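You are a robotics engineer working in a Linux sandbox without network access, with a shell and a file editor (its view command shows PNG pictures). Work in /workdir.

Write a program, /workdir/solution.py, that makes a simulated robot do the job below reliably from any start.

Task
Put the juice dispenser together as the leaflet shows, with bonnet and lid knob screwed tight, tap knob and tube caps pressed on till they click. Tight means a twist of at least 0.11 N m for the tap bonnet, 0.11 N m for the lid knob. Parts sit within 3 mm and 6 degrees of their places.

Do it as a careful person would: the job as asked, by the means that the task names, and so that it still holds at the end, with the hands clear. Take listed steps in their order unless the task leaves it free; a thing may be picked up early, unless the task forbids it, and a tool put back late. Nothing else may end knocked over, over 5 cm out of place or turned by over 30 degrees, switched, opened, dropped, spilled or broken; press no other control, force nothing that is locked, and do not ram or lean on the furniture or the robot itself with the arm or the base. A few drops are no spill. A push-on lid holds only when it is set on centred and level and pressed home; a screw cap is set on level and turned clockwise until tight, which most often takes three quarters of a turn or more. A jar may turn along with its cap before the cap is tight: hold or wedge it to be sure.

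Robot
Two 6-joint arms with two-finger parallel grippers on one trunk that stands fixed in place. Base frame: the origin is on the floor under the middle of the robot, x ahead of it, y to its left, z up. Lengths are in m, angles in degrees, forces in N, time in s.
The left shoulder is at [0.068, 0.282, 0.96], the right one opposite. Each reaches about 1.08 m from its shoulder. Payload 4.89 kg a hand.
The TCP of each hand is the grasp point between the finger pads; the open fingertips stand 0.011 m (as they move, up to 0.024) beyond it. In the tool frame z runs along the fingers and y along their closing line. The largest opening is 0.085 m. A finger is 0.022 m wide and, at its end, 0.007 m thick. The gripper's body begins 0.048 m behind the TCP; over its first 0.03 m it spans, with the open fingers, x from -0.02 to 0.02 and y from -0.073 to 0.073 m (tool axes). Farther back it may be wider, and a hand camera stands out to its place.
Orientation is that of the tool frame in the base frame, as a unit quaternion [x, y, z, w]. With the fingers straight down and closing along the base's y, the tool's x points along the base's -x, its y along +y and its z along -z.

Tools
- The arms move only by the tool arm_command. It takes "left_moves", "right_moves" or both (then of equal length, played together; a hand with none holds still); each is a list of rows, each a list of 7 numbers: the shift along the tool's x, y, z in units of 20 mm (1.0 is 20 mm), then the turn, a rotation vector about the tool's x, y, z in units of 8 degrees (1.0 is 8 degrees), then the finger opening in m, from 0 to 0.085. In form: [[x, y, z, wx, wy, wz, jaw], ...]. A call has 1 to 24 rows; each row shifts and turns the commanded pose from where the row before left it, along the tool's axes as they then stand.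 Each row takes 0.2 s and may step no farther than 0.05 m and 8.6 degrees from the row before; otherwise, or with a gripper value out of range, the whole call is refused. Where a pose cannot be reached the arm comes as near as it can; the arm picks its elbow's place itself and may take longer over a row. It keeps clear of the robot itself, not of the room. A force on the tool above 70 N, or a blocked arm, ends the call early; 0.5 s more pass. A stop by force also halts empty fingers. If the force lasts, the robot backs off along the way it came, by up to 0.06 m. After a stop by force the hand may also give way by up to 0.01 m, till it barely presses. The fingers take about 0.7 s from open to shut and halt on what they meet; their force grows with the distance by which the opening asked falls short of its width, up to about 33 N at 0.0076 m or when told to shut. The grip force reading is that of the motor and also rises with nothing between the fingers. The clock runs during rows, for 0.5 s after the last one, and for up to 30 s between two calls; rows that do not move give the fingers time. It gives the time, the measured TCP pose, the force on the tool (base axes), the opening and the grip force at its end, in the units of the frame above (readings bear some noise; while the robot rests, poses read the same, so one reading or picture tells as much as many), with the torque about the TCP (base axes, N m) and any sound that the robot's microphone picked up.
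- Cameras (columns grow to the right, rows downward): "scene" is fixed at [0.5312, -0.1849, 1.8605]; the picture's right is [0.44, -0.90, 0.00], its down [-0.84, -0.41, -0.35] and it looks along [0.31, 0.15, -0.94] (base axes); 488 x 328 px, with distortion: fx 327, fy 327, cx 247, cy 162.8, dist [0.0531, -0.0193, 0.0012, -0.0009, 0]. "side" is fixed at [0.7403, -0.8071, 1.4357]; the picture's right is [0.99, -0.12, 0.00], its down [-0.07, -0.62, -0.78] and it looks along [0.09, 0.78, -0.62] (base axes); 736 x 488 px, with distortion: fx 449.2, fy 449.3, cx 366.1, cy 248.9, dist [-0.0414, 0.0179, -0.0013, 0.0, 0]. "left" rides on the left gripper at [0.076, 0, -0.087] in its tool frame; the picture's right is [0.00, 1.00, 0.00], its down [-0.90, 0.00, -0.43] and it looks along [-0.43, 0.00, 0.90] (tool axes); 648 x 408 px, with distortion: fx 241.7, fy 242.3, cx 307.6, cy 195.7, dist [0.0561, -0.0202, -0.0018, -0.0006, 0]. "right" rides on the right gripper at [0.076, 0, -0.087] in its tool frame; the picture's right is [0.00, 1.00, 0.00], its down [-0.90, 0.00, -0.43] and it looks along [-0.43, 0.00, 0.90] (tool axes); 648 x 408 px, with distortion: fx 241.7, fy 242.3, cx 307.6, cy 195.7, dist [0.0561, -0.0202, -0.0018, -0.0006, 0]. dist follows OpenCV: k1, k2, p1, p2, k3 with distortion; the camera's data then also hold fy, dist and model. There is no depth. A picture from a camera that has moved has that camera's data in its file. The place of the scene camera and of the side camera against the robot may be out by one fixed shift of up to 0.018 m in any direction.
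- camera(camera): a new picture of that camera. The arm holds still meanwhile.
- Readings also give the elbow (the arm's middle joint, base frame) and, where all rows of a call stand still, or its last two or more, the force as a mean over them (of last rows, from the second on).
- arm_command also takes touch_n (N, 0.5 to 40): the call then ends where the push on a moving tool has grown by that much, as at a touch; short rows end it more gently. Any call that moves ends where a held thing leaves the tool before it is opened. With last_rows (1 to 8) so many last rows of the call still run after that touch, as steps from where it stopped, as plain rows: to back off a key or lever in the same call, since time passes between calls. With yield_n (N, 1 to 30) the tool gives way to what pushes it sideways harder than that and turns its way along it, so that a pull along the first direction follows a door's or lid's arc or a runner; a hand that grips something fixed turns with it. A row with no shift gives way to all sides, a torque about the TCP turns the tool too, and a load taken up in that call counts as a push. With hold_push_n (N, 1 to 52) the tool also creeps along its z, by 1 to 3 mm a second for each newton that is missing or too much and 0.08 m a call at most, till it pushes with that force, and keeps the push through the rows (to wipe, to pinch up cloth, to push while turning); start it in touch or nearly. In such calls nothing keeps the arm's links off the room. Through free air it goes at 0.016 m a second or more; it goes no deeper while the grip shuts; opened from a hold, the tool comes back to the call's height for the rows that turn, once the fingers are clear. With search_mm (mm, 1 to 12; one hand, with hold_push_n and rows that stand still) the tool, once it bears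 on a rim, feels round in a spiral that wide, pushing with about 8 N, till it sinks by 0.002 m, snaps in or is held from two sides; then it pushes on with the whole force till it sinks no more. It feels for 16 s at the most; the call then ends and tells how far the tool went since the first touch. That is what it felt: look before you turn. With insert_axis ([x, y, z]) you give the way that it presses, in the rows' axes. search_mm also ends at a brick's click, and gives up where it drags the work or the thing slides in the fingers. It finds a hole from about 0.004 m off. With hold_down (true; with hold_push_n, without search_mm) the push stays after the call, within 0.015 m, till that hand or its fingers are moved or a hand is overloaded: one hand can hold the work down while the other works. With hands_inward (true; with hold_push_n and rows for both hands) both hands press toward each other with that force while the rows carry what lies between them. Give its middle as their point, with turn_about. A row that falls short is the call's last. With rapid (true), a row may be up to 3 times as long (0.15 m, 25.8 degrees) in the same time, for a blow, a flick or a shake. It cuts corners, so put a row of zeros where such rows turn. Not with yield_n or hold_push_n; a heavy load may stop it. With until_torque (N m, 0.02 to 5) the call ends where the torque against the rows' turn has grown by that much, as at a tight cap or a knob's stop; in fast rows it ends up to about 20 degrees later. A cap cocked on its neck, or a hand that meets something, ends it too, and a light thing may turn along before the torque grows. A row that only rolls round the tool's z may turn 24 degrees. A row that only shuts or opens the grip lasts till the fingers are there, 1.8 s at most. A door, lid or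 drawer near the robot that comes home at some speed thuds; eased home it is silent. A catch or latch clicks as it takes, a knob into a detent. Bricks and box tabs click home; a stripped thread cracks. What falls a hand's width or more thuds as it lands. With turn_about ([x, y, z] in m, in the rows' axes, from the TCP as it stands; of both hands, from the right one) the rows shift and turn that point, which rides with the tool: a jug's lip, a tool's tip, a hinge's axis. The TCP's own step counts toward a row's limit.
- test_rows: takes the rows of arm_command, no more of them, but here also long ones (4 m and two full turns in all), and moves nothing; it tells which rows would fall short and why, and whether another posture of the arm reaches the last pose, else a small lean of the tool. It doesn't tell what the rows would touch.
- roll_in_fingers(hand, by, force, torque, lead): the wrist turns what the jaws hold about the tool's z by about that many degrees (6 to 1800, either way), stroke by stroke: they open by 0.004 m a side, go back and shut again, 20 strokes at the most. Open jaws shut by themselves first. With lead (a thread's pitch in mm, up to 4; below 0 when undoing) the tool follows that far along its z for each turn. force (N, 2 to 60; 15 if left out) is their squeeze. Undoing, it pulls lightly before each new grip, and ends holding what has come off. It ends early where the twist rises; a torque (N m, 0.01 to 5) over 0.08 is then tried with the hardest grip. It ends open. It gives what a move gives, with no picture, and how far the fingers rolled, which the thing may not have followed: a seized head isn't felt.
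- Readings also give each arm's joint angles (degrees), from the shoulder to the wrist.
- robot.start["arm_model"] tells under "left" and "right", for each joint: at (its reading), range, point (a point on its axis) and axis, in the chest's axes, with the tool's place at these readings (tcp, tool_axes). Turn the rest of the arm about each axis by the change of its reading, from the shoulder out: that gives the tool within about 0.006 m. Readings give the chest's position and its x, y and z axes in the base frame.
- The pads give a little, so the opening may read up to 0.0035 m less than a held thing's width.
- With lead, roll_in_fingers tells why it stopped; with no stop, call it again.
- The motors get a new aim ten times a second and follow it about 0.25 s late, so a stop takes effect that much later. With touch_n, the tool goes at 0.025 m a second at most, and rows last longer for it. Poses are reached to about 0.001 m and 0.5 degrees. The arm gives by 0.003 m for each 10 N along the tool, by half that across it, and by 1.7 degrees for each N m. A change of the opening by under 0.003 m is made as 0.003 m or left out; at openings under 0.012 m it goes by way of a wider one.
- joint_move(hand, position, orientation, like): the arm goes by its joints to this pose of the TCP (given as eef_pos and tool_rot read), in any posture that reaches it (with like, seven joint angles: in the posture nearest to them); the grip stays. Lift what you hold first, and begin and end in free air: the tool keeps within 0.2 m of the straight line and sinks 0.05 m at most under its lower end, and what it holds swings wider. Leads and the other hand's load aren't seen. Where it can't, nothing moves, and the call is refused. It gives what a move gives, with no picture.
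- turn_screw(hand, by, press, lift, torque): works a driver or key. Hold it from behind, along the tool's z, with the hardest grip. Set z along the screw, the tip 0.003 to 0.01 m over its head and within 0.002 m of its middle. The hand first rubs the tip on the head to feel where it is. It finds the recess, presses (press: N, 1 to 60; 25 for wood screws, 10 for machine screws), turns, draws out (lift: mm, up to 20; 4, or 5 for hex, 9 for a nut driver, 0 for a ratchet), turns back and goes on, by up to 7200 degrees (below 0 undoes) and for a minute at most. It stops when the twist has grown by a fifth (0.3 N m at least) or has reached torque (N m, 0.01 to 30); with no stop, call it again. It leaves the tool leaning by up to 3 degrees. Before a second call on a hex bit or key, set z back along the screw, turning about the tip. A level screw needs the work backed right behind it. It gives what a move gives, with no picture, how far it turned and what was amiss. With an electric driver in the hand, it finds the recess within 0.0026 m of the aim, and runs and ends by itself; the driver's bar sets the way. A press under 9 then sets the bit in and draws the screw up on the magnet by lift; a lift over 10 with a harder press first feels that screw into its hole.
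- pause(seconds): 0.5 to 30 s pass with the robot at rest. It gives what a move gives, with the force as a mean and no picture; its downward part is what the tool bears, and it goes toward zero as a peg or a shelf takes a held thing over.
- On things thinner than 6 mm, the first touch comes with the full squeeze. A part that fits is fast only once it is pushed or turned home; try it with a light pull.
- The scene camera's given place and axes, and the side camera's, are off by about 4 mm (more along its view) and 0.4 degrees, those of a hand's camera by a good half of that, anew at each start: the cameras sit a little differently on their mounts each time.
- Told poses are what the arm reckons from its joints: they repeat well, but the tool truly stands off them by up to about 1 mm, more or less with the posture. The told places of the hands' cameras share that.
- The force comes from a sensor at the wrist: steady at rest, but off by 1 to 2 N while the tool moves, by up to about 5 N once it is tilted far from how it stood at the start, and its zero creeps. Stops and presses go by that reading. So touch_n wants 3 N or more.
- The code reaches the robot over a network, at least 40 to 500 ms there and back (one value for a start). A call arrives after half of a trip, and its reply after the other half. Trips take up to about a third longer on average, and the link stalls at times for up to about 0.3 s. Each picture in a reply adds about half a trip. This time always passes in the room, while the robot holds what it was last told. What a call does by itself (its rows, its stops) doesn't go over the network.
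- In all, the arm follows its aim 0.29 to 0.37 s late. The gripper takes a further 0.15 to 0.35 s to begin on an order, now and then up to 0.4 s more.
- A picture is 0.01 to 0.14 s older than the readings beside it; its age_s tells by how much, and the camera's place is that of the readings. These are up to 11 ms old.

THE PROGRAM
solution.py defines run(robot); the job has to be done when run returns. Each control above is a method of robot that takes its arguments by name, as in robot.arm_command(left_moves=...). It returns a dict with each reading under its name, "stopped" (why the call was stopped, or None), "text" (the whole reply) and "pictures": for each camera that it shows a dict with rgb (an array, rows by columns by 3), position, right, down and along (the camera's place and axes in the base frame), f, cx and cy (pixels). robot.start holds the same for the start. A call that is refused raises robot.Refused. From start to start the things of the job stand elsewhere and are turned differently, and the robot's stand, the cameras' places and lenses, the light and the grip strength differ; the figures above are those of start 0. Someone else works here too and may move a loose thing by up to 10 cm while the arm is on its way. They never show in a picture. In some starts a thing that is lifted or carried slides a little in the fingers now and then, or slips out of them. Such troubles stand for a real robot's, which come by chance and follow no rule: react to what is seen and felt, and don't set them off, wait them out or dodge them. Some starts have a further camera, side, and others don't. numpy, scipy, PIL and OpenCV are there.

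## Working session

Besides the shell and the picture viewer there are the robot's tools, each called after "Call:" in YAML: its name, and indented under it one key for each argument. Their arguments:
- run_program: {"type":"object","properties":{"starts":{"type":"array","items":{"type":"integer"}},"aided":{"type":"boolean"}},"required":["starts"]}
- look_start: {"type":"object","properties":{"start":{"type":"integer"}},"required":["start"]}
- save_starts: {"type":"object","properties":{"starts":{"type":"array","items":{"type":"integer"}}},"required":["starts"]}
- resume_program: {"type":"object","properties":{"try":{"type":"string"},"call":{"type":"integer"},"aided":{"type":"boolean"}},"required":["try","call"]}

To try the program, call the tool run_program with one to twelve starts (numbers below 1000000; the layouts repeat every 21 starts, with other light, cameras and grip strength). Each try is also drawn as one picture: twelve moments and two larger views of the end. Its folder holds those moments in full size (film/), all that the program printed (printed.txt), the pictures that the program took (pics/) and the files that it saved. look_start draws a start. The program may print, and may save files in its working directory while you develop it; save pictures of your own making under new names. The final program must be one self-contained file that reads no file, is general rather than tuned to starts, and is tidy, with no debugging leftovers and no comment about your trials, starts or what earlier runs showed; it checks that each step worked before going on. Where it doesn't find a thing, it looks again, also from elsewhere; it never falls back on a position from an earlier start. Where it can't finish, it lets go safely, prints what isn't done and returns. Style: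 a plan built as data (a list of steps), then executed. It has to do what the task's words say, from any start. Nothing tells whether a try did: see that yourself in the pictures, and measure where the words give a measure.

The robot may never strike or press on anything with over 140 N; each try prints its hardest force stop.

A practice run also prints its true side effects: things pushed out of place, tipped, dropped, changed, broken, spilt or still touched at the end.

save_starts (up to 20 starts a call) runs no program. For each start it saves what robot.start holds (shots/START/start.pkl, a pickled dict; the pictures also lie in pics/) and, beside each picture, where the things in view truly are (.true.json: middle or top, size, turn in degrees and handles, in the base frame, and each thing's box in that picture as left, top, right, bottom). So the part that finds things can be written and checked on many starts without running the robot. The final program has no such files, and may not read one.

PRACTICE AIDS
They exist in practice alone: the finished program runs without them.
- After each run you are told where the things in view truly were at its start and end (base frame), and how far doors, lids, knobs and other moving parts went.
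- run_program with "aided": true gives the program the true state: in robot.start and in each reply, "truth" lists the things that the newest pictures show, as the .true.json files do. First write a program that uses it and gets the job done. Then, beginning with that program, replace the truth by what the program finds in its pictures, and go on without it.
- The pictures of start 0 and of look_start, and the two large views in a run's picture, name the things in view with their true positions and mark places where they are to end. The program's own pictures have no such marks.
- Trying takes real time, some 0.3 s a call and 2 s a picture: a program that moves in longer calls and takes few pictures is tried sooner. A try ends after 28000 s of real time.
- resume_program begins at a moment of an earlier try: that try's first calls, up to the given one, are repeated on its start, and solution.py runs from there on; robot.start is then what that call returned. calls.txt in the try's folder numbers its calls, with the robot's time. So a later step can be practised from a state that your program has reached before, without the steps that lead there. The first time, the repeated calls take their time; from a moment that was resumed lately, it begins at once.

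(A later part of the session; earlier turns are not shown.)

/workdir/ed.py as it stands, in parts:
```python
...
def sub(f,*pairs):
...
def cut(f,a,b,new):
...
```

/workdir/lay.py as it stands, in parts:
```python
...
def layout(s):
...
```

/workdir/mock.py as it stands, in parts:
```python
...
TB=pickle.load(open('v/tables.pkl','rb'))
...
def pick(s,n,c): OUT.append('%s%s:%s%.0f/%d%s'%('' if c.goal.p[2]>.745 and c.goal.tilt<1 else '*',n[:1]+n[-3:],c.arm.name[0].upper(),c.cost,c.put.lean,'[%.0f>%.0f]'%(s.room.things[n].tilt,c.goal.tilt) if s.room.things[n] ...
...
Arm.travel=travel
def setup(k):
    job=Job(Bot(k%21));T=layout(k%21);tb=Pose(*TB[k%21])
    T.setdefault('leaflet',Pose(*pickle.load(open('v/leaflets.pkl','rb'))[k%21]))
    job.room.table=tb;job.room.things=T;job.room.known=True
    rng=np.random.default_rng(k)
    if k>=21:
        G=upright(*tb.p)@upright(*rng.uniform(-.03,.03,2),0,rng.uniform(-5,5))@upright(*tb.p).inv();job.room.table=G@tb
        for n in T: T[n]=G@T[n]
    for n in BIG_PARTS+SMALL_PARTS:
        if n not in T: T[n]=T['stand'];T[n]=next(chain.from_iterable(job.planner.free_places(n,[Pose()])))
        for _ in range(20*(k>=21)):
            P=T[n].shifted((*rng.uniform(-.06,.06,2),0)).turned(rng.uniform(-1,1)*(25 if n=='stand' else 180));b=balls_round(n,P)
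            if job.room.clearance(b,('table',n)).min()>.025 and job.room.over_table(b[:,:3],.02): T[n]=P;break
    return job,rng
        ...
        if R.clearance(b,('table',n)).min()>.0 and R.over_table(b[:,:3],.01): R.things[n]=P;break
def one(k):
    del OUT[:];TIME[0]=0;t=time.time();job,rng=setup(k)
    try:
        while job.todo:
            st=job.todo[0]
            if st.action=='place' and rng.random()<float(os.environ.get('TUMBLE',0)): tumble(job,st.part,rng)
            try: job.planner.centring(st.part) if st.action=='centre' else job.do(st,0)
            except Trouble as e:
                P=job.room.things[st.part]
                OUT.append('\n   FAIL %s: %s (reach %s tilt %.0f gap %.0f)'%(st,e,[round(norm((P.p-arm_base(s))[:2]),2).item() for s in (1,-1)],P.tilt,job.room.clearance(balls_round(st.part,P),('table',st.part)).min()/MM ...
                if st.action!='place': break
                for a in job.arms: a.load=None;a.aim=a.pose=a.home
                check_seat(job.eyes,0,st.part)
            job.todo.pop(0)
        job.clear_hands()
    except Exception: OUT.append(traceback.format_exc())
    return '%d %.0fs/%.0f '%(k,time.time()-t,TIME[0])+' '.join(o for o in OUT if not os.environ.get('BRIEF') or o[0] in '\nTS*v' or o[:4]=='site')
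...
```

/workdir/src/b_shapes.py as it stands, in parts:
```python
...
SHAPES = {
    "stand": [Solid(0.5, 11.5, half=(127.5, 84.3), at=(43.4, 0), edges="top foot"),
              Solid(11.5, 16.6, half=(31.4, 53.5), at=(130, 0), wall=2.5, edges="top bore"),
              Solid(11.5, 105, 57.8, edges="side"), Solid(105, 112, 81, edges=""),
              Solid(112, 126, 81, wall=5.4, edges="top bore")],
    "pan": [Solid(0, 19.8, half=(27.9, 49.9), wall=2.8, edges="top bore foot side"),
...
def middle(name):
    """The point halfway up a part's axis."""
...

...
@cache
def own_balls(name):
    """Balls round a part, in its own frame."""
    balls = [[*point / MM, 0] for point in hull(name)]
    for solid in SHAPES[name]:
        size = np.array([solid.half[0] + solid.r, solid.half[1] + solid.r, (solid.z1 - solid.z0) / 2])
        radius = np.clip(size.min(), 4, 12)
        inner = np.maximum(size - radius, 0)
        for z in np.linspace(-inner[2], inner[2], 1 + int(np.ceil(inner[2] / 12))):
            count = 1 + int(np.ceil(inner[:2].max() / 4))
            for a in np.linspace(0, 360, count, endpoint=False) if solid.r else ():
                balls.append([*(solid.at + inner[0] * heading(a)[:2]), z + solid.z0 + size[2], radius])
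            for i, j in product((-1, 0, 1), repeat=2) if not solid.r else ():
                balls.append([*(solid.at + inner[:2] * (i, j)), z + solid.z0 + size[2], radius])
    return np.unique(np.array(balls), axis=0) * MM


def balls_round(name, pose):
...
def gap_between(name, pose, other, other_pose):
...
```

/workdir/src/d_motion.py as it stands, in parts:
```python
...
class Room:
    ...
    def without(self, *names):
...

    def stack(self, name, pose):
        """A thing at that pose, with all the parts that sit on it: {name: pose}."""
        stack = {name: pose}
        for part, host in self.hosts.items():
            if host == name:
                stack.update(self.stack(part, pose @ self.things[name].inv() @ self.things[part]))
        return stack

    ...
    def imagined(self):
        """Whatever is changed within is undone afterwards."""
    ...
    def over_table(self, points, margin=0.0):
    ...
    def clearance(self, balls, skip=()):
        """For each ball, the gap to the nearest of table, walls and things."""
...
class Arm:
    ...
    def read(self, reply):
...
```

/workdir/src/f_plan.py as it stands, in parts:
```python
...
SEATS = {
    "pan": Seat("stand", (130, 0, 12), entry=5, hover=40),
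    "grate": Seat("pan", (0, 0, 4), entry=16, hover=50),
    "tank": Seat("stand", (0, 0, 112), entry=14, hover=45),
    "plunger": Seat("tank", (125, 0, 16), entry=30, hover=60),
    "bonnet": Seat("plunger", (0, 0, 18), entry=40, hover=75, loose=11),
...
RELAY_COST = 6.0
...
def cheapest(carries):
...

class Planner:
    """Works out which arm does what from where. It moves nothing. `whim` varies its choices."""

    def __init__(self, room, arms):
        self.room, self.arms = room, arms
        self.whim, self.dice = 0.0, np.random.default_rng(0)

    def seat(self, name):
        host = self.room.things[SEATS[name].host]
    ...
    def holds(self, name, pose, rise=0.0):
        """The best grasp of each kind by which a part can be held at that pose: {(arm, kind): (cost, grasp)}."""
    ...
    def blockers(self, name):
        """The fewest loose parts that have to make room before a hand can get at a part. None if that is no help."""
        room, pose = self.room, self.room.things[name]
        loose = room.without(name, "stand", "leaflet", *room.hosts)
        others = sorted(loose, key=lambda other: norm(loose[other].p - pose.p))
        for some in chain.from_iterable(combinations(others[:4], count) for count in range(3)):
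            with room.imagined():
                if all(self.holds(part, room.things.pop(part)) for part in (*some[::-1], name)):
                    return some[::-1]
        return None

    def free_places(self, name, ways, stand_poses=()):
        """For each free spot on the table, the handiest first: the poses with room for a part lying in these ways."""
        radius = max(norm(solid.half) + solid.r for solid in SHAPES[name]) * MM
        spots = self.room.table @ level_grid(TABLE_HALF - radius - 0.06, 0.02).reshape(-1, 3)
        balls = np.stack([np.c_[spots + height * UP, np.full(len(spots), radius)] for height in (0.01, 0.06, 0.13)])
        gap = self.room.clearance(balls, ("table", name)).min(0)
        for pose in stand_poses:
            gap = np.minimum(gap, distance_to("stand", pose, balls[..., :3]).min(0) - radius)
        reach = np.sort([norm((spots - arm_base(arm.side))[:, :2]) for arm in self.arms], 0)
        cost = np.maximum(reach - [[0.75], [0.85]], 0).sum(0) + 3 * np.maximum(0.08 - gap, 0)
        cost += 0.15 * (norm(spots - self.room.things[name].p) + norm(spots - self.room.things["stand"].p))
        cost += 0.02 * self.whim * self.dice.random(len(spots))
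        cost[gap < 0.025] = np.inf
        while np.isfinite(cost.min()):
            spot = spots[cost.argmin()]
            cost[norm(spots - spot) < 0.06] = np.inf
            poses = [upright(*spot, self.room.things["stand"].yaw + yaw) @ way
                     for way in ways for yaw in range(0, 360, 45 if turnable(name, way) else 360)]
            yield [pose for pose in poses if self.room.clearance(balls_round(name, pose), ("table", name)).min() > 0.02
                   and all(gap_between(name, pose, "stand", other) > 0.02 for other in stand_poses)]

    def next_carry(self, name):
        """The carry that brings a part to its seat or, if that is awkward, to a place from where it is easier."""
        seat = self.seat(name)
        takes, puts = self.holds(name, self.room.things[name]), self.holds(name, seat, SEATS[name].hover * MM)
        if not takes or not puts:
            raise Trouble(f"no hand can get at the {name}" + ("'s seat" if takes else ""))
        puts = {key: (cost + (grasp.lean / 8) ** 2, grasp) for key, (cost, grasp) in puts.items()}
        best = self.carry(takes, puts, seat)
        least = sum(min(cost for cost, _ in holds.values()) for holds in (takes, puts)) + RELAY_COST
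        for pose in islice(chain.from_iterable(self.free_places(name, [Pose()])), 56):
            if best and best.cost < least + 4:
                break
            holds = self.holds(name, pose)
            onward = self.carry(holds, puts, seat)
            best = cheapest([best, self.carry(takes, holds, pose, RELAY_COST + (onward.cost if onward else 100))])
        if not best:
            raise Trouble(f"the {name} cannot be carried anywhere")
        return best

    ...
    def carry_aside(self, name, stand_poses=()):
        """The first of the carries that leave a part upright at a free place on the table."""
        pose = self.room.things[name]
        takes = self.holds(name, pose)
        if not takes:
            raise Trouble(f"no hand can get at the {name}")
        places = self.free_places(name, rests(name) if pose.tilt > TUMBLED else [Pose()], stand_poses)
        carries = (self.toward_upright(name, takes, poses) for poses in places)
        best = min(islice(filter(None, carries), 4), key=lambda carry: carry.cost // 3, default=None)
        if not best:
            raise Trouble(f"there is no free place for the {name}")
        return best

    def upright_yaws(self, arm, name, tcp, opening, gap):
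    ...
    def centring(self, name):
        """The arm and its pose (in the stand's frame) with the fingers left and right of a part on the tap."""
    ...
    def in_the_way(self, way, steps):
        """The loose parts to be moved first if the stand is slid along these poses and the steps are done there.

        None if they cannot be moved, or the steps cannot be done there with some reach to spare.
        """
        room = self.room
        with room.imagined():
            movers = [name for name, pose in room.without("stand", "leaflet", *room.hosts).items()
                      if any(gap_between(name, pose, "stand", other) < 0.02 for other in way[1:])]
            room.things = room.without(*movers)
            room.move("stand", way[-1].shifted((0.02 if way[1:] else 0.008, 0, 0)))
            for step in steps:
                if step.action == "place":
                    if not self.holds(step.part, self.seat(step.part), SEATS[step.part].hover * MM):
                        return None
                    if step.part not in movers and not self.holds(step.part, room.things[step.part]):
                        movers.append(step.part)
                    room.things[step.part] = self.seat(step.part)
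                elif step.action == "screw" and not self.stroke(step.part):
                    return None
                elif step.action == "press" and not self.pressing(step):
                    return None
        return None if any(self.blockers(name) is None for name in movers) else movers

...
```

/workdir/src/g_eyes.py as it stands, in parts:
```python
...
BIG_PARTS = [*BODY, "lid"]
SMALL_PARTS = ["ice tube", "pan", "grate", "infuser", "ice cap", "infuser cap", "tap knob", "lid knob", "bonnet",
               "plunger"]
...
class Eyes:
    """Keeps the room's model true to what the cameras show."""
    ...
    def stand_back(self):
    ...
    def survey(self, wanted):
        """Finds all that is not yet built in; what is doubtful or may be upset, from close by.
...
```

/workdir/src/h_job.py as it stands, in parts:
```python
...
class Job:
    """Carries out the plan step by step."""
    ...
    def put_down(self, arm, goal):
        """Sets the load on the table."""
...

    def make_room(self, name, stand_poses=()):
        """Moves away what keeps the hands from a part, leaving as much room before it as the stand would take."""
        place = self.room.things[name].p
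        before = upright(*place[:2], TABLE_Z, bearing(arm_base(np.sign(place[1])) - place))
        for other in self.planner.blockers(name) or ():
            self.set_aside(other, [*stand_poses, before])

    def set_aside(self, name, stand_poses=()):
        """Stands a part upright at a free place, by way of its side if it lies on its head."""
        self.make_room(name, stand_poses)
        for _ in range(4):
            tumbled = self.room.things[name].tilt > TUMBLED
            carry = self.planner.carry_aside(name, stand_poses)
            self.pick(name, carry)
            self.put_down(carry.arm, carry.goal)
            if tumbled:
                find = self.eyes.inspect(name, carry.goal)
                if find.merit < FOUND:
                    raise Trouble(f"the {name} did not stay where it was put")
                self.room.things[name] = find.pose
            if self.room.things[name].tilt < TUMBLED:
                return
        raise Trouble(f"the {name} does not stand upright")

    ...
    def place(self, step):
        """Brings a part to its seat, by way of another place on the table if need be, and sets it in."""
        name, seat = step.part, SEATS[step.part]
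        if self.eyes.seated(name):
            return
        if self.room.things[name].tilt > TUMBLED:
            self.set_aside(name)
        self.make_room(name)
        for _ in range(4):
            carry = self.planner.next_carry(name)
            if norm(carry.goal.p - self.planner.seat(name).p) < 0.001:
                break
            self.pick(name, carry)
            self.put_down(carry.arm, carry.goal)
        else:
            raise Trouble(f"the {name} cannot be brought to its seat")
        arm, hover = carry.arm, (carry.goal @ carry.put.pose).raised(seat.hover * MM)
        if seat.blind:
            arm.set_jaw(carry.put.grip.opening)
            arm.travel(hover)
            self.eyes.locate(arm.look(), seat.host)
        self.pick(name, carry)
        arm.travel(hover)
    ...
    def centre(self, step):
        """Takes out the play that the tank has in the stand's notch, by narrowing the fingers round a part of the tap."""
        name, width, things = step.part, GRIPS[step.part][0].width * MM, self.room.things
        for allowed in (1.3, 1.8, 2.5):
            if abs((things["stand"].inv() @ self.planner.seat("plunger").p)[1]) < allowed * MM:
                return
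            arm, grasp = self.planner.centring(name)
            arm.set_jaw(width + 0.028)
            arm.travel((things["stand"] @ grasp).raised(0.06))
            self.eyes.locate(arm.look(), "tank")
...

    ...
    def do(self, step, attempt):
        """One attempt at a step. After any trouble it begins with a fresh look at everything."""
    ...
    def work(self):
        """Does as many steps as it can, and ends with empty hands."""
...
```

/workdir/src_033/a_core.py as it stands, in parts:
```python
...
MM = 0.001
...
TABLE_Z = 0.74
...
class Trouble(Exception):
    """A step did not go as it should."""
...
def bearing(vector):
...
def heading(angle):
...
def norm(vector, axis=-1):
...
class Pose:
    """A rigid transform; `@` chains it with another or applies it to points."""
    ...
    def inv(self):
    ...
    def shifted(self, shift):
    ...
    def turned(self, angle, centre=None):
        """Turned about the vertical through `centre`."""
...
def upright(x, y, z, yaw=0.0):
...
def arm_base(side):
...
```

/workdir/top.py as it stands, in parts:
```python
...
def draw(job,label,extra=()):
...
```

View /workdir/v/a.png

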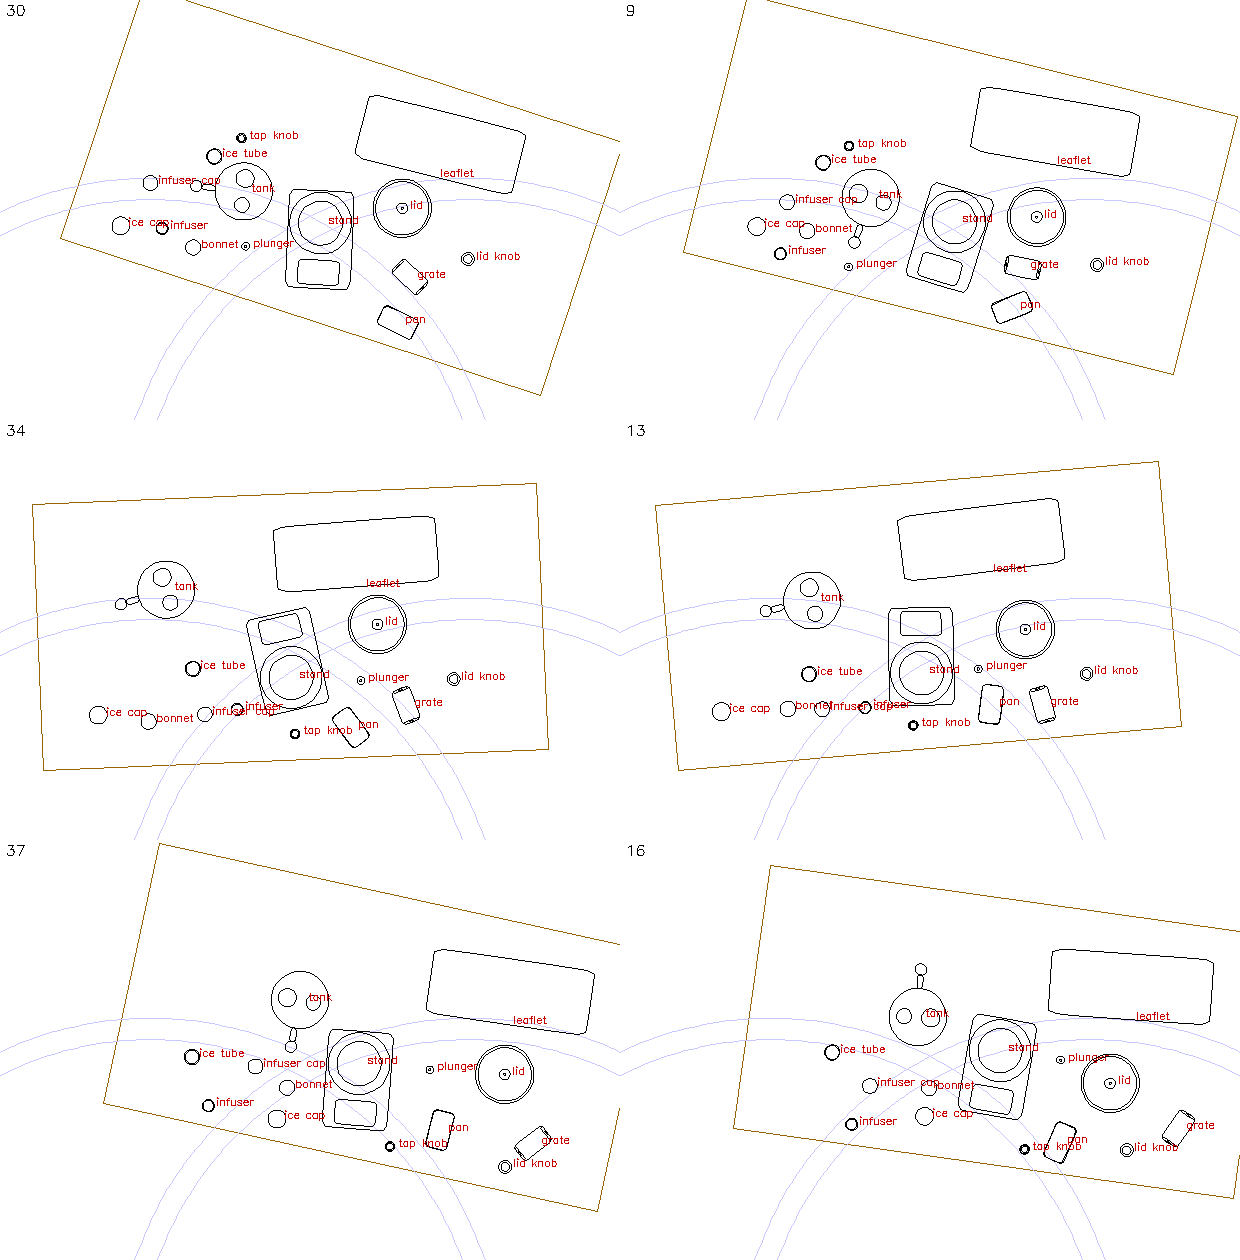

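```bash
cd /workdir; export OMP_NUM_THREADS=1; cat lay.py; python3 - <<'E'
from mock import *
for k in range(21):
    T=layout(k);tb=Pose(*TB[k]);T.pop('leaflet',None)
    sh={n:min(norm(P@middle(n)-(0.068,.282*s,.96)) for s in (1,-1)) for n,P in T.items()}
    ab={n:min(norm((P.p-arm_base(s))[:2]) for s in (1,-1)) for n,P in T.items()}
    w=max(sh,key=sh.get);v=max(ab,key=ab.get);L=np.array([tb.inv()@P.p for P in T.values()])
    print(k,'table',tb.p[:2].round(2),round(tb.yaw),'robot',(tb.inv()@np.zeros(3))[:2].round(2),'sh %s %.2f'%(w,sh[w]),'base %s %.2f'%(v,ab[v]),'tank %.2f stand %.2f lid %.2f'%(ab['tank'],ab['stand'],ab['lid']),'x',L[:,0].min().round(2),L[:,0].max().round(2),'| stand',(tb.inv()@T['stand'].p)[:2].round(2),round((tb.inv()@T['stand']).yaw),'tank',(tb.inv()@T['tank'].p)[:2].round(2))
job,_=setup(1)
for n in BIG_PARTS+SMALL_PARTS:
    job.room.things={};o=[]
    for ang in (-25,-5):
      best=0
      for r in np.arange(.9,1.15,.01):
        P=upright(*(arm_base(1)+r*heading(ang))[:2],TABLE_Z,160)
        if any(a.side==1 for a,_ in job.planner.holds(n,P)): best=r
      o.append(round(best,2).item())
    print(n,o)
E
```

```text
from dev import *
import json
def layout(s):
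    T={}
    for k in (s,s+21):
        for f in glob.glob(f'/workdir/shots/{k}/**/*.true.json',recursive=True):
            j=json.load(open(f)); j=j if isinstance(j,list) else j.get('things',j)
            T.update(true_poses(j))
    return T
if __name__=='__main__':
  for s in range(21):
    T=layout(s);P=T['stand']
    r=[norm((P.p-arm_base(k))[:2]) for k in(1,-1)];t=[norm((P@(0.125,0,0)-arm_base(k))[:2]) for k in(1,-1)]
    far=[(n,round(min(norm((Q.p-arm_base(k))[:2]) for k in(1,-1)),2)) for n,Q in T.items() if n not in('leaflet','stand')]
    print(s,len(T),P.p[:2].round(2),round(P.yaw),np.round(r,2),np.round(t,2),[f for f in far if f[1]>.9])
0 table [ 0.98 -0.03] 3 robot [-0.98  0.08] sh ice tube 0.95 base ice tube 0.95 tank 0.77 stand 0.93 lid 0.88 x -0.32 0.04 | stand [-0.08  0.03] 178 tank [-0.17  0.24]
1 table [ 0.89 -0.26] -12 robot [-0.92  0.07] sh ice cap 0.92 base ice cap 0.93 tank 0.86 stand 0.70 lid 0.71 x -0.28 -0.02 | stand [-0.15 -0.02] 0 tank [-0.09  0.18]
2 table [0.9  0.26] 11 robot [-0.93 -0.08] sh infuser cap 0.94 base lid 0.88 tank 0.76 stand 0.78 lid 0.88 x -0.27 0.06 | stand [-0.09 -0.01] -175 tank [-0.04  0.22]
3 table [0.92 0.17] 9 robot [-0.94 -0.02] sh infuser 0.97 base infuser 0.95 tank 0.78 stand 0.82 lid 0.88 x -0.29 0.13 | stand [-0.09 -0.  ] -172 tank [-0.05  0.2 ]
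4 table [0.96 0.  ] 1 robot [-0.96  0.02] sh stand 0.89 base stand 0.93 tank 0.88 stand 0.93 lid 0.85 x -0.29 -0.03 | stand [-0.05  0.03] 1 tank [-0.03  0.25]
5 table [0.91 0.14] 2 robot [-0.91 -0.11] sh tap knob 0.93 base tap knob 0.90 tank 0.75 stand 0.82 lid 0.85 x -0.29 0.06 | stand [-0.08  0.01] 177 tank [-0.1   0.21]
6 table [ 0.93 -0.08] -8 robot [-0.93 -0.05] sh plunger 1.00 base plunger 1.04 tank 0.89 stand 0.85 lid 0.79 x -0.25 0.08 | stand [-0.09 -0.02] -178 tank [-0.06  0.2 ]
7 table [ 0.92 -0.12] -9 robot [-0.93 -0.03] sh infuser 0.95 base infuser 0.98 tank 0.85 stand 0.86 lid 0.77 x -0.32 0.03 | stand [-0.07  0.02] 174 tank [-0.1   0.22]
8 table [0.91 0.26] 14 robot [-0.95 -0.03] sh ice cap 0.95 base lid 0.95 tank 0.76 stand 0.81 lid 0.95 x -0.27 0.09 | stand [-0.05  0.02] 177 tank [-0.03  0.23]
9 table [ 0.97 -0.08] -14 robot [-0.96 -0.16] sh tap knob 1.03 base tap knob 1.03 tank 0.91 stand 0.89 lid 0.84 x -0.29 0.03 | stand [-0.1  -0.01] 177 tank [-0.09  0.22]
10 table [ 0.93 -0.1 ] -6 robot [-0.94  0.  ] sh infuser 0.94 base infuser 0.98 tank 0.86 stand 0.89 lid 0.80 x -0.3 0.02 | stand [-0.05  0.03] -176 tank [-0.09  0.21]
11 table [0.92 0.06] 2 robot [-0.92 -0.03] sh plunger 0.97 base plunger 0.99 tank 0.85 stand 0.84 lid 0.86 x -0.28 0.08 | stand [-0.1   0.01] -180 tank [-0.02  0.22]
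12 table [0.93 0.13] 11 robot [-0.94  0.05] sh lid knob 0.97 base lid knob 0.97 tank 0.84 stand 0.89 lid 0.75 x -0.29 0.12 | stand [-0.03  0.  ] -178 tank [0.  0.2]
13 table [0.94 0.03] 5 robot [-0.94  0.05] sh tank 0.93 base tank 0.93 tank 0.93 stand 0.83 lid 0.86 x -0.29 0.06 | stand [-0.15  0.01] -4 tank [0.06 0.28]
14 table [0.94 0.02] 6 robot [-0.94  0.08] sh ice tube 0.97 base ice tube 0.95 tank 0.82 stand 0.83 lid 0.94 x -0.3 0.11 | stand [-0.15  0.02] -10 tank [-0.04  0.27]
15 table [0.95 0.02] 4 robot [-0.95  0.05] sh ice tube 1.07 base ice tube 1.06 tank 0.99 stand 0.88 lid 0.82 x -0.3 0.2 | stand [-0.11 -0.  ] 168 tank [0.1  0.23]
16 table [ 0.95 -0.19] -8 robot [-0.97  0.06] sh tank 0.97 base tank 1.01 tank 1.01 stand 0.87 lid 0.76 x -0.3 0.01 | stand [-0.05 -0.  ] 178 tank [0.01 0.23]
17 table [ 0.94 -0.15] -7 robot [-0.95  0.03] sh infuser 0.94 base infuser 0.94 tank 0.87 stand 0.78 lid 0.80 x -0.3 0.0 | stand [-0.14 -0.03] -180 tank [-0.1   0.23]
18 table [ 0.94 -0.07] -3 robot [-0.94  0.02] sh ice tube 1.00 base ice tube 1.04 tank 0.89 stand 0.87 lid 0.78 x -0.3 0.07 | stand [-0.09  0.02] -175 tank [-0.03  0.25]
19 table [ 0.93 -0.06] 0 robot [-0.93  0.06] sh infuser cap 0.91 base infuser cap 0.90 tank 0.88 stand 0.85 lid 0.84 x -0.3 0.02 | stand [-0.08 -0.03] 175 tank [-0.03  0.22]
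20 table [ 0.94 -0.1 ] 0 robot [-0.94  0.1 ] sh tank 0.93 base tank 0.96 tank 0.96 stand 0.89 lid 0.80 x -0.31 0.02 | stand [-0.05 -0.01] 173 tank [0.02 0.19]
stand [1.04, 1.04]
tank [1.04, 1.04]
lid [1.08, 1.07]
ice tube [1.08, 1.08]
pan [1.06, 1.09]
grate [1.08, 1.09]
infuser [1.08, 1.08]
ice cap [1.07, 1.07]
infuser cap [1.07, 1.07]
tap knob [1.07, 1.07]
lid knob [1.07, 1.07]
bonnet [1.07, 1.07]
plunger [1.08, 1.08]
```

```bash
cd /workdir; export OMP_NUM_THREADS=1; python3 - <<'E'
from ed import *
sub('h_job.py','''"""Takes out the play that the tank has in the stand's notch, by narrowing the fingers round a part of the tap."""''','''"""Takes out the tank's play in the stand's notch, by narrowing the fingers round a part of the tap."""''')
s=open('mock.py').read()
s=s.replace('''def setup(k):
''','''def mixed(k):
    rng=np.random.default_rng(k)
    while True:
        job,_=setup(int(rng.integers(21)));T=job.room.things;tb=job.room.table
        new=upright(rng.uniform(-.98,-.91),rng.normal(0,.07),-TABLE_Z,rng.uniform(-15,15)).inv();G=new@tb.inv();job.room.table=new
        for n in T: T[n]=G@T[n]
        left=[n for n in SMALL_PARTS if n not in('pan','grate','lid knob')]
        T.update(zip(left,[T[n] for n in rng.permutation(left)]))
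        for n in BIG_PARTS+SMALL_PARTS:
            for _ in range(20):
                P=T[n].shifted((*rng.uniform(-.025,.025,2),0)).turned(rng.uniform(-1,1)*(8 if n=='stand' else 30 if n=='tank' else 180));b=balls_round(n,P)
                if job.room.clearance(b,('table',n)).min()>.02 and job.room.over_table(b[:,:3],.01): T[n]=P;break
        if max(min(norm(P@middle(n)-(0.068,.282*s,.96)) for s in (1,-1)) for n,P in T.items() if n!='leaflet')<1.07: return job,rng
def setup(k):
    if k>=100: return mixed(k)
''',1)
open('mock.py','w').write(s)
E
BRIEF=1 nohup python3 mock.py "range(100,200)" > v/mock100.txt 2>&1 &
sleep 575; grep -c . v/mock100.txt; grep -B1 "FAIL\|Trace" v/mock100.txt
```

```text
35
```

```bash
cd /workdir; sleep 578; grep -c . v/mock100.txt
```

```text
78
```

```bash
cd /workdir; for i in $(seq 57); do pgrep -f mock.py >/dev/null || break; sleep 10; done; grep -c "^[0-9]" v/mock100.txt; grep -B1 "FAIL\|Trace" v/mock100.txt; grep -c SHORT v/mock100.txt
```

```text
100
137 36s/35 site[-0.09 -0.16]['pan', 'lid'] *ppan:R1/0 
   FAIL position the stand: there is no free place for the lid (reach [0.93, 0.93] tilt 0 gap 27)
--
153 27s/696 site[-0.02 -0.02][] *tank:L9/10 *bnet:L27/-50 
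   FAIL place the bonnet: the left arm finds no free way (reach [0.95, 0.56] tilt 0 gap 73) *icap:L12/0 *icap:L16/0
--
160 37s/817 site[-0.04 -0.1 ]['pan'] *ppan:L0/0 *ppan:L106/0 *ppan:L106/0 *ppan:L106/0 *ppan:L106/0 
   FAIL place the pan: the pan cannot be brought to its seat (reach [0.74, 1.14] tilt 0 gap 43) *pger:L8/0 *bnet:L12/0 *tnob:L7/0
0
```

```bash
cd /workdir; export OMP_NUM_THREADS=1; cat > t32.py <<'E'
from top import *
I=[]
for k in eval(sys.argv[1]):
    job,_=setup(k);del OUT[:];R=job.room
    try:
        while job.todo: st=job.todo[0];job.do(st,0);job.todo.pop(0)
    except Trouble as e:
        n='lid' if 'lid' in str(e) else st.part;print(k,e,OUT[-4:]);pl=job.planner
        sh=lambda H:[(a.name[0],kind,round(c)) for (a,kind),(c,g) in H.items()]
        print(' takes',sh(pl.holds(n,R.things[n])))
        if n==st.part: print(' puts',sh(pl.holds(n,pl.seat(n),SEATS[n].hover*MM)))
        F=[p[0] for p in islice(pl.free_places(n,[Pose()]),12) if p]
        for p in F: print('  ',p.p[:2].round(2),sorted({(a.name[0],kind[1]) for a,kind in pl.holds(n,p)}))
        im=draw(job,str(k))
        for j,p in enumerate(F): cv2.putText(im,str(j),(int(306-p.p[1]*380),int(424-(p.p[0]-.35)*380)),0,.4,(0,130,0))
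        I.append(im)
I+=[I[0]*0]*(len(I)%2)
Image.fromarray(np.vstack([np.hstack(I[i:i+2]) for i in range(0,len(I),2)])).save('v/a.png')
E
python3 t32.py "[34,160,137,153]" | sed "s/[(') ]//g" | cut -c1-330
```

```text
34thepancannotbebroughttoitsseat[*ppan:R106/0,*ppan:R106/0,*ppan:R106/0,*ppan:R106/0]
takes[r,1,40,1,8,r,1,-60,0,11,r,1,-60,1,11,r,1,-50,1,10,r,1,-50,0,10,r,1,40,0,9,r,1,-40,0,8,r,1,-40,1,8,r,0,-60,0,8,r,1,30,0,7,r,1,30,1,7,r,1,-30,0,7,r,1,-30,1,7,r,0,-50,0,6,r,0,-50,1,6,r,1,20,0,6,r,1,20,1,6,r,1,-20,0,6,r,1,-20,1,6,r,0,40,0,5,r,0,-40,0,5,r,0,40,1,5,r,0,-40,1,5,r,1,10,0,5,r,1,10,1,5,r,1,-10,0,5,r,1,-10,1,5,r,0,30
puts[l,0,20,0,8,l,0,10,1,8,l,0,10,0,7,l,0,-20,1,7,l,0,0,0,6,l,0,0,1,6]
[0.7-0.5][r,-60,r,-50,r,-40,r,-30,r,-20,r,-10,r,0,r,10,r,20,r,30,r,40]
[0.7-0.44][l,-40,r,-60,r,-50,r,-40,r,-30,r,-20,r,-10,r,0,r,10,r,20,r,30,r,40]
[0.78-0.5][r,-60,r,-50,r,-40,r,-30,r,-20,r,-10,r,0,r,10,r,20,r,30,r,40]
[0.86-0.5][r,-60,r,-50,r,-40,r,-30,r,-20,r,-10,r,0,r,10,r,20,r,30,r,40]
[0.80.46][l,-60,l,-50,l,-40,l,-30,l,-20,l,-10,l,0,l,10,l,20,l,30,l,40]
[0.87-0.34][r,-60,r,-50,r,-40,r,-30,r,-20,r,-10,r,0,r,10,r,20,r,30,r,40]
[0.92-0.4][r,-60,r,-50,r,-40,r,-30,r,-20,r,-10,r,0,r,10,r,20,r,30,r,40]
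[0.92-0.46][r,-60,r,-50,r,-40,r,-30,r,-20,r,-10,r,0,r,10,r,20,r,30,r,40]
[0.890.24][l,-50,l,-40,l,-30,l,-20,l,-10,l,0,l,10,l,20,l,30,l,40]
[0.86-0.44][r,-60,r,-50,r,-40,r,-30,r,-20,r,-10,r,0,r,10,r,20,r,30,r,40]
[0.950.19][l,-40,l,-30,l,-20,l,-10,l,0,l,10,l,20,l,30,l,40]
[0.820.52][l,-60,l,-50,l,-40,l,-30,l,-20,l,-10,l,0,l,10,l,20,l,30,l,40]
160thepancannotbebroughttoitsseat[*ppan:L106/0,*ppan:L106/0,*ppan:L106/0,*ppan:L106/0]
takes[l,1,-50,0,10,l,1,-60,1,12,l,1,-60,0,11,l,1,-50,1,10,l,1,40,0,9,l,1,40,1,8,l,1,-40,0,8,l,1,-40,1,8,l,0,-60,0,8,l,1,30,0,7,l,1,30,1,7,l,1,-30,0,7,l,1,-30,1,7,l,0,-50,1,7,l,0,-50,0,7,l,1,20,0,6,l,1,20,1,6,l,1,-20,0,6,l,1,-20,1,6,l,0,-40,1,6,l,0,-40,0,6,l,0,40,1,5,l,0,40,0,5,l,1,10,0,5,l,1,10,1,5,l,1,-10,0,5,l,1,-10,1,5,l,0,30
puts[r,0,10,0,8,r,0,10,1,7,r,0,0,1,6,r,0,0,0,6]
[0.80.44][l,-60,l,-50,l,-40,l,-30,l,-20,l,-10,l,0,l,10,l,20,l,30,l,40]
[0.850.5][l,-60,l,-50,l,-40,l,-30,l,-20,l,-10,l,0,l,10,l,20,l,30,l,40]
[0.81-0.54][r,-60,r,-50,r,-40,r,-30,r,-20,r,-10,r,0,r,10,r,20,r,30,r,40]
[0.970.01][r,-60,r,-50,r,-30,r,-20,r,20,r,30]
[1.03-0.02][]
[1.010.3][l,10,l,20,l,30,l,40]
[0.83-0.48][r,-60,r,-50,r,-40,r,-30,r,-20,r,-10,r,0,r,10,r,20,r,30,r,40]
[1.050.24][l,20,l,30,l,40]
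[1.09-0.][]
[0.910.53][l,-60,l,-50,l,-40,l,-30,l,-20,l,-10,l,0,l,10,l,20,l,30,l,40]
[1.070.3][l,30,l,40]
[1.110.06][]
137thereisnofreeplaceforthelid["site[-0.09-0.16][pan,lid]",*ppan:R1/0]
takes[r,0,-60,8,r,0,30,4,r,0,50,6,r,0,-50,7,r,0,-40,5,r,0,40,5,r,0,-30,4,r,0,20,3,r,0,-20,3,r,0,10,1,r,0,-10,2,r,0,0,0]
[0.84-0.2][l,-60,l,-50,l,-40,l,-30,l,-20,l,20,l,30,l,40,l,50,r,-60,r,-50,r,-40,r,-30,r,-20,r,-10,r,0,r,10,r,20,r,30,r,40,r,50]
[0.89-0.22][l,40,l,50,r,-60,r,-50,r,-40,r,-30,r,-20,r,-10,r,0,r,10,r,20,r,30,r,40,r,50]
[0.85-0.28][l,-50,l,-40,l,40,l,50,r,-60,r,-50,r,-40,r,-30,r,-20,r,-10,r,0,r,10,r,20,r,30,r,40,r,50]
[1.070.07][]
[1.140.08][]
[0.940.49][l,-60,l,-50,l,-40,l,-30,l,-20,l,-10,l,0,l,10,l,20,l,30,l,40,l,50]
[1.110.3][l,40]
[1.050.29][l,-40,l,-30,l,20,l,30,l,40]
[1.160.14][]
[1.0.49][l,-60,l,-50,l,-40,l,-30,l,-20,l,-10,l,10,l,20,l,30,l,40,l,50]
[1.160.22][]
[1.110.36][l,-40]
153theleftarmfindsnofreeway[tank:L0/0,pger:R2/0,*bnet:L27/-50,bnet:R5/0]
takes[r,0,-60,8,l,0,-60,8,l,0,-50,7,r,0,40,5,l,0,-10,3,r,0,-50,6,r,0,-40,5,l,0,-40,6,l,0,10,2,l,0,40,5,r,0,20,3,l,0,-30,4,r,0,30,4,r,0,-30,4,l,0,30,4,l,0,-20,3,r,0,-20,3,l,0,20,3,r,0,10,1,r,0,-10,1,r,0,0,0]
puts[r,0,60,12,r,0,-60,12,r,0,-30,8,r,0,30,8,r,0,-10,6,r,0,50,11,r,0,-50,10,r,0,10,6,r,0,-40,9,r,0,40,9,r,0,0,5,r,0,20,7,r,0,-20,7]
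[0.62-0.35][l,-60,l,-50,l,-40,l,-30,l,-20,l,-10,l,10,l,20,l,30,l,40,r,-60,r,-50,r,-40,r,-30,r,-20,r,-10,r,0,r,10,r,20,r,30,r,40]
[0.61-0.41][l,-60,l,-50,l,-40,l,-30,l,-20,l,20,l,30,l,40,r,-60,r,-50,r,-40,r,-30,r,-20,r,-10,r,0,r,10,r,20,r,30,r,40]
[0.760.09][l,-60,l,-50,l,-40,l,-30,l,-20,l,-10,l,0,l,10,l,20,l,30,l,40,r,-50,r,-40,r,-20,r,-10,r,10,r,20,r,40]
[0.67-0.06][l,-60,l,-50,l,-40,l,-30,l,-20,l,-10,l,0,l,10,l,20,l,30,l,40,r,-60,r,-50,r,-40,r,-30,r,-20,r,-10,r,0,r,10,r,20,r,30,r,40]
[0.820.06][l,-60,l,-50,l,-40,l,-30,l,-20,l,-10,l,0,l,10,l,20,l,30,l,40,r,-60,r,-50,r,-40,r,-30,r,-20,r,20,r,30,r,40]
[0.70.08][l,-60,l,-50,l,-40,l,-30,l,-20,l,-10,l,0,l,10,l,20,l,30,l,40,r,-60,r,-50,r,-40,r,-30,r,-20,r,10,r,20,r,30,r,40]
[0.81-0.][l,-60,l,-50,l,-40,l,-30,l,-20,l,-10,l,0,l,10,l,20,l,30,l,40,r,-60,r,-50,r,-40,r,40]
[0.6-0.47][l,-60,l,-50,l,-40,l,40,r,-60,r,-50,r,-40,r,-30,r,-20,r,-10,r,0,r,10,r,20,r,30,r,40]
[0.71-0.31][l,-60,l,-50,l,-40,l,-30,l,30,l,40,r,-60,r,-50,r,-40,r,-30,r,-20,r,-10,r,0,r,10,r,20,r,30,r,40]
[0.830.12][l,-60,l,-50,l,-40,l,-30,l,-20,l,-10,l,0,l,10,l,20,l,30,l,40,r,-30,r,-20]
[0.65-0.5][r,-60,r,-50,r,-40,r,-30,r,-20,r,-10,r,0,r,10,r,20,r,30,r,40]
[0.870.01][l,-60,l,-50,l,-40,l,-30,l,-20,l,-10,l,0,l,10,l,20,l,30,l,40,r,-50]
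```

View /workdir/v/a.png

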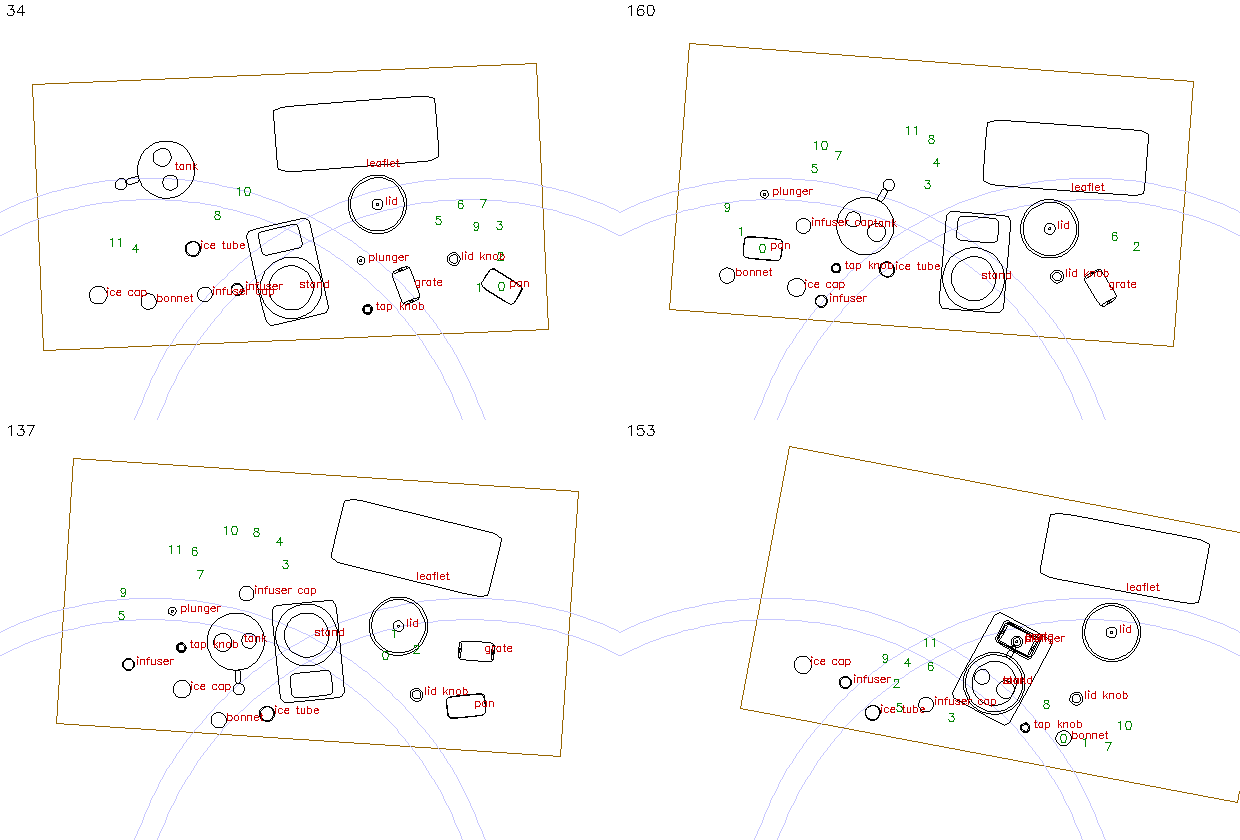

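```bash
cd /workdir; export OMP_NUM_THREADS=1; grep -o "\*[a-z]*:[LR]1[0-9][0-9]/[-0-9]*" v/mock100.txt | sort | uniq -c; python3 - <<'E'
from ed import *
sub('b_shapes.py','''@cache
def own_balls''','''def girth(name):
    """The radius of the part's widest piece."""
    return max(norm(solid.half) + solid.r for solid in SHAPES[name]) * MM


@cache
def own_balls''')
sub('d_motion.py','''    def stack(self''','''    def loose(self, *skip):
        """The parts that are not yet built in."""
        return self.without("stand", "leaflet", *self.hosts, *skip)

    def stack(self''')
sub('f_plan.py','''        radius = max(norm(solid.half) + solid.r for solid in SHAPES[name]) * MM
''','''        radius = girth(name)
''','''        loose = room.without(name, "stand", "leaflet", *room.hosts)
        others = sorted(loose, key=lambda other: norm(loose[other].p - pose.p))
''','''        others = sorted(room.loose(name), key=lambda other: norm(room.things[other].p - pose.p))
''','''room.without("stand", "leaflet", *room.hosts).items()''','room.loose().items()',
'''to a place from where it is easier."""
''','''to a place from where it is easier.
        None if there is neither."""
''','''            best = cheapest([best, self.carry(takes, holds, pose, RELAY_COST + (onward.cost if onward else 100))])
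        if not best:
            raise Trouble(f"the {name} cannot be carried anywhere")
''','''            best = cheapest([best, onward and self.carry(takes, holds, pose, RELAY_COST + onward.cost)])
''','''at a free place on the table."""''','''at a free place on the table. None if there is none."""''',
'''        best = min(islice(filter(None, carries), 4), key=lambda carry: carry.cost // 3, default=None)
        if not best:
            raise Trouble(f"there is no free place for the {name}")
        return best
''','''        return min(islice(filter(None, carries), 4), key=lambda carry: carry.cost // 3, default=None)
''','''class Planner:''','''def elbow_room(place):
    """The room that a hand needs at and before a place on the table, as the pose of a stand that would fill it."""
    return upright(*place[:2], TABLE_Z, bearing(arm_base(np.sign(place[1])) - place))


class Planner:''')
cut('h_job.py','    def make_room(','    def set_aside(','''    def make_room(self, name, stand_poses=()):
        """Moves away what keeps the hands from a part."""
        for other in self.planner.blockers(name) or ():
            self.set_aside(other, [*stand_poses, elbow_room(self.room.things[name].p)])

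    def make_way(self, name, plan, stand_poses=()):
        """The carry that `plan` gives for a part, if any. Where the table is too full, smaller parts make way."""
        room, carry = self.room, plan()
        if carry:
            return carry
        smaller = [other for other in room.loose() if girth(other) < girth(name)]
        with room.imagined():
            room.things = room.without(*smaller)
            wish = plan()
        for other in smaller if wish else ():
            if gap_between(other, room.things[other], name, wish.goal) < 0.05:
                self.set_aside(other, [*stand_poses, elbow_room(wish.goal.p)])
        return wish and plan()

''')
sub('h_job.py','''            carry = self.planner.carry_aside(name, stand_poses)
''','''            carry = self.make_way(name, lambda: self.planner.carry_aside(name, stand_poses), stand_poses)
            if not carry:
                raise Trouble(f"there is no free place for the {name}")
''','''            carry = self.planner.next_carry(name)
            if norm(carry.goal.p - self.planner.seat(name).p) < 0.001:
                break
            self.pick(name, carry)
            self.put_down(carry.arm, carry.goal)
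''','''            carry = self.make_way(name, lambda: self.planner.next_carry(name))
            if not carry:
                self.set_aside(name)
            elif norm(carry.goal.p - self.planner.seat(name).p) > 0.001:
                self.pick(name, carry)
                self.put_down(carry.arm, carry.goal)
            else:
                break
''','''"""Stands a part upright at a free place, by way of its side if it lies on its head."""''',
'''"""Stands a part upright at a free place, clear of a stand at those poses.
        If it lies on its head, that goes by way of its side."""''')
s=open('mock.py').read()
s=s.replace('''def one(k):
    del OUT[:];TIME[0]=0;t=time.time();job,rng=setup(k)
''','''def survey(s,w): s.stand_back();s.room.known=True;s.room.upset=set()
def one(k):
    del OUT[:];TIME[0]=0;t=time.time();job,rng=setup(k)
    if os.environ.get('RETRY'):
        import io,contextlib
        Eyes.survey=survey;Job.centre=lambda s,st:s.planner.centring(st.part)
        with contextlib.redirect_stdout(io.StringIO()) as f: job.work()
        OUT.extend('\\n   '+l for l in f.getvalue().splitlines()+['FAIL %s'%x for x in job.todo[:1]]);job.todo=[]
''',1)
open('mock.py','w').write(s)
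E
./build.sh; python3 unused.py; RETRY=1 BRIEF=1 timeout 570 python3 mock.py "[34,160,137,153]"
```

```text
      4 *ppan:L106/0
local find_leaflet {'score'}
def run
long lines []
34 31s/770 site[-0.08  0.  ]['pan', 'tap knob'] *ppan:R0/0 *tnob:R0/0 *gate:L3/10 *tnob:R0/0 *ppan:R12/0
160 33s/846 site[-0.04 -0.1 ]['pan'] *ppan:L0/0 *iube:R0/0 *ppan:L12/0 *pger:L8/0 *bnet:L15/0 *tnob:L7/0
137 55s/851 site[-0.09 -0.16]['pan', 'lid'] *ppan:R1/0 *ppan:R0/0 *gate:R0/0 *lnob:R3/0 *llid:R0/0 *iser:L13/0 *icap:L15/0 *icap:L18/20
153 29s/754 site[-0.02 -0.02][] *tank:L9/10 *bnet:L27/-50 *icap:L12/0 *icap:L16/0 
   Trying to place the bonnet: the left arm finds no free way
```

```bash
cd /workdir; export OMP_NUM_THREADS=1; (BRIEF=1 python3 mock.py "range(21)" > v/m21.txt 2>&1; TUMBLE=0.3 BRIEF=1 python3 mock.py "range(21)" > v/m21t.txt 2>&1; RETRY=1 BRIEF=1 python3 mock.py "range(200,300)" > v/m200.txt 2>&1); cut -d' ' -f1,2 v/m21.txt | sed 's/ .*\//:/' | tr '\n' ' '; echo; grep -v "^[0-9]" v/m21.txt v/m21t.txt | cut -c1-160; grep -B1 -v "^[0-9]" v/m200.txt | uniq -c | cut -c1-200
```

```text
Still running in the background as job /tmp/bash_jobs.1000/066fef0f6adc (pid 9329).
```

```bash
sleep 578; wc -l /workdir/v/m2*.txt
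```

```text
  30 /workdir/v/m200.txt
  21 /workdir/v/m21.txt
  21 /workdir/v/m21t.txt
  72 total
```

```bash
for i in $(seq 56); do [ -f /tmp/bash_jobs.1000/066fef0f6adc/rc ] && break; sleep 10; done; wc -l /workdir/v/m200.txt; cat /tmp/bash_jobs.1000/066fef0f6adc/stdout; tail -3 /workdir/v/m200.txt; ps aux | grep mock.py | head
```

```text
87 /workdir/v/m200.txt
273 29s/746 site[-0.05 -0.01]['pan'] *ppan:R0/0 *iube:L21/30 *iser:L13/0 *icap:L12/0
274 13s/613 *pger:L9/0
275 21s/763 site[-0.08 -0.02]['pan', 'ice tube'] *ppan:L0/0 *iube:L0/0 *gate:R15/10 *llid:R6/0 *lnob:R6/0
agent    10151  0.0  0.0   4320  2652 ?        S    10:11   0:00 grep mock.py
```

```bash
for i in $(seq 57); do [ -f /tmp/bash_jobs.1000/066fef0f6adc/rc ] && break; sleep 10; done; wc -l /workdir/v/m200.txt; cat /tmp/bash_jobs.1000/066fef0f6adc/stdout
```

```text
133 /workdir/v/m200.txt
0:784 1:645 2:698 3:660 4:795 5:692 6:785 7:726 8:675 9:873 10:684 11:662 12:622 13:740 14:756 15:749 16:657 17:713 18:749 19:702 20:778 
      1 230 1164s/6 
     10    Trying to position the stand: there is no place where both arms can work on the stand 
      1    FAIL position the stand
      1 --
      1 276 1090s/5 
     10    Trying to position the stand: there is no place where both arms can work on the stand 
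      1    FAIL position the stand
      1 --
      1 284 640s/6 
     10    Trying to position the stand: there is no place where both arms can work on the stand 
      1    FAIL position the stand
```

```bash
cd /workdir; export OMP_NUM_THREADS=1; python3 top.py "[230,276,284]"; WHY=1 timeout 500 python3 mock.py "[230,276,284]" > v/why.txt; grep "^[0-9]" v/why.txt | while read l; do echo "$l" | cut -c1-8; echo "$l" | grep -o "no-[a-z]*([a-z ]*" | sort | uniq -c | sort -rn | head -6; done
```

```text
230 114s
    223 no-holds(plunger
     12 no-pressing(press the tap knob
      7 no-holds(infuser
      6 no-pressing(press the ice cap
      3 no-holds(ice tube
      2 no-pressing(press the infuser cap
276 103s
    232 no-holds(tank
     17 no-stroke(bonnet
     15 no-holds(pan
     11 no-pressing(press the tap knob
284 63s/
     72 no-holds(infuser
     14 no-pressing(press the tap knob
      6 no-pressing(press the ice cap
      5 no-holds(ice tube
```

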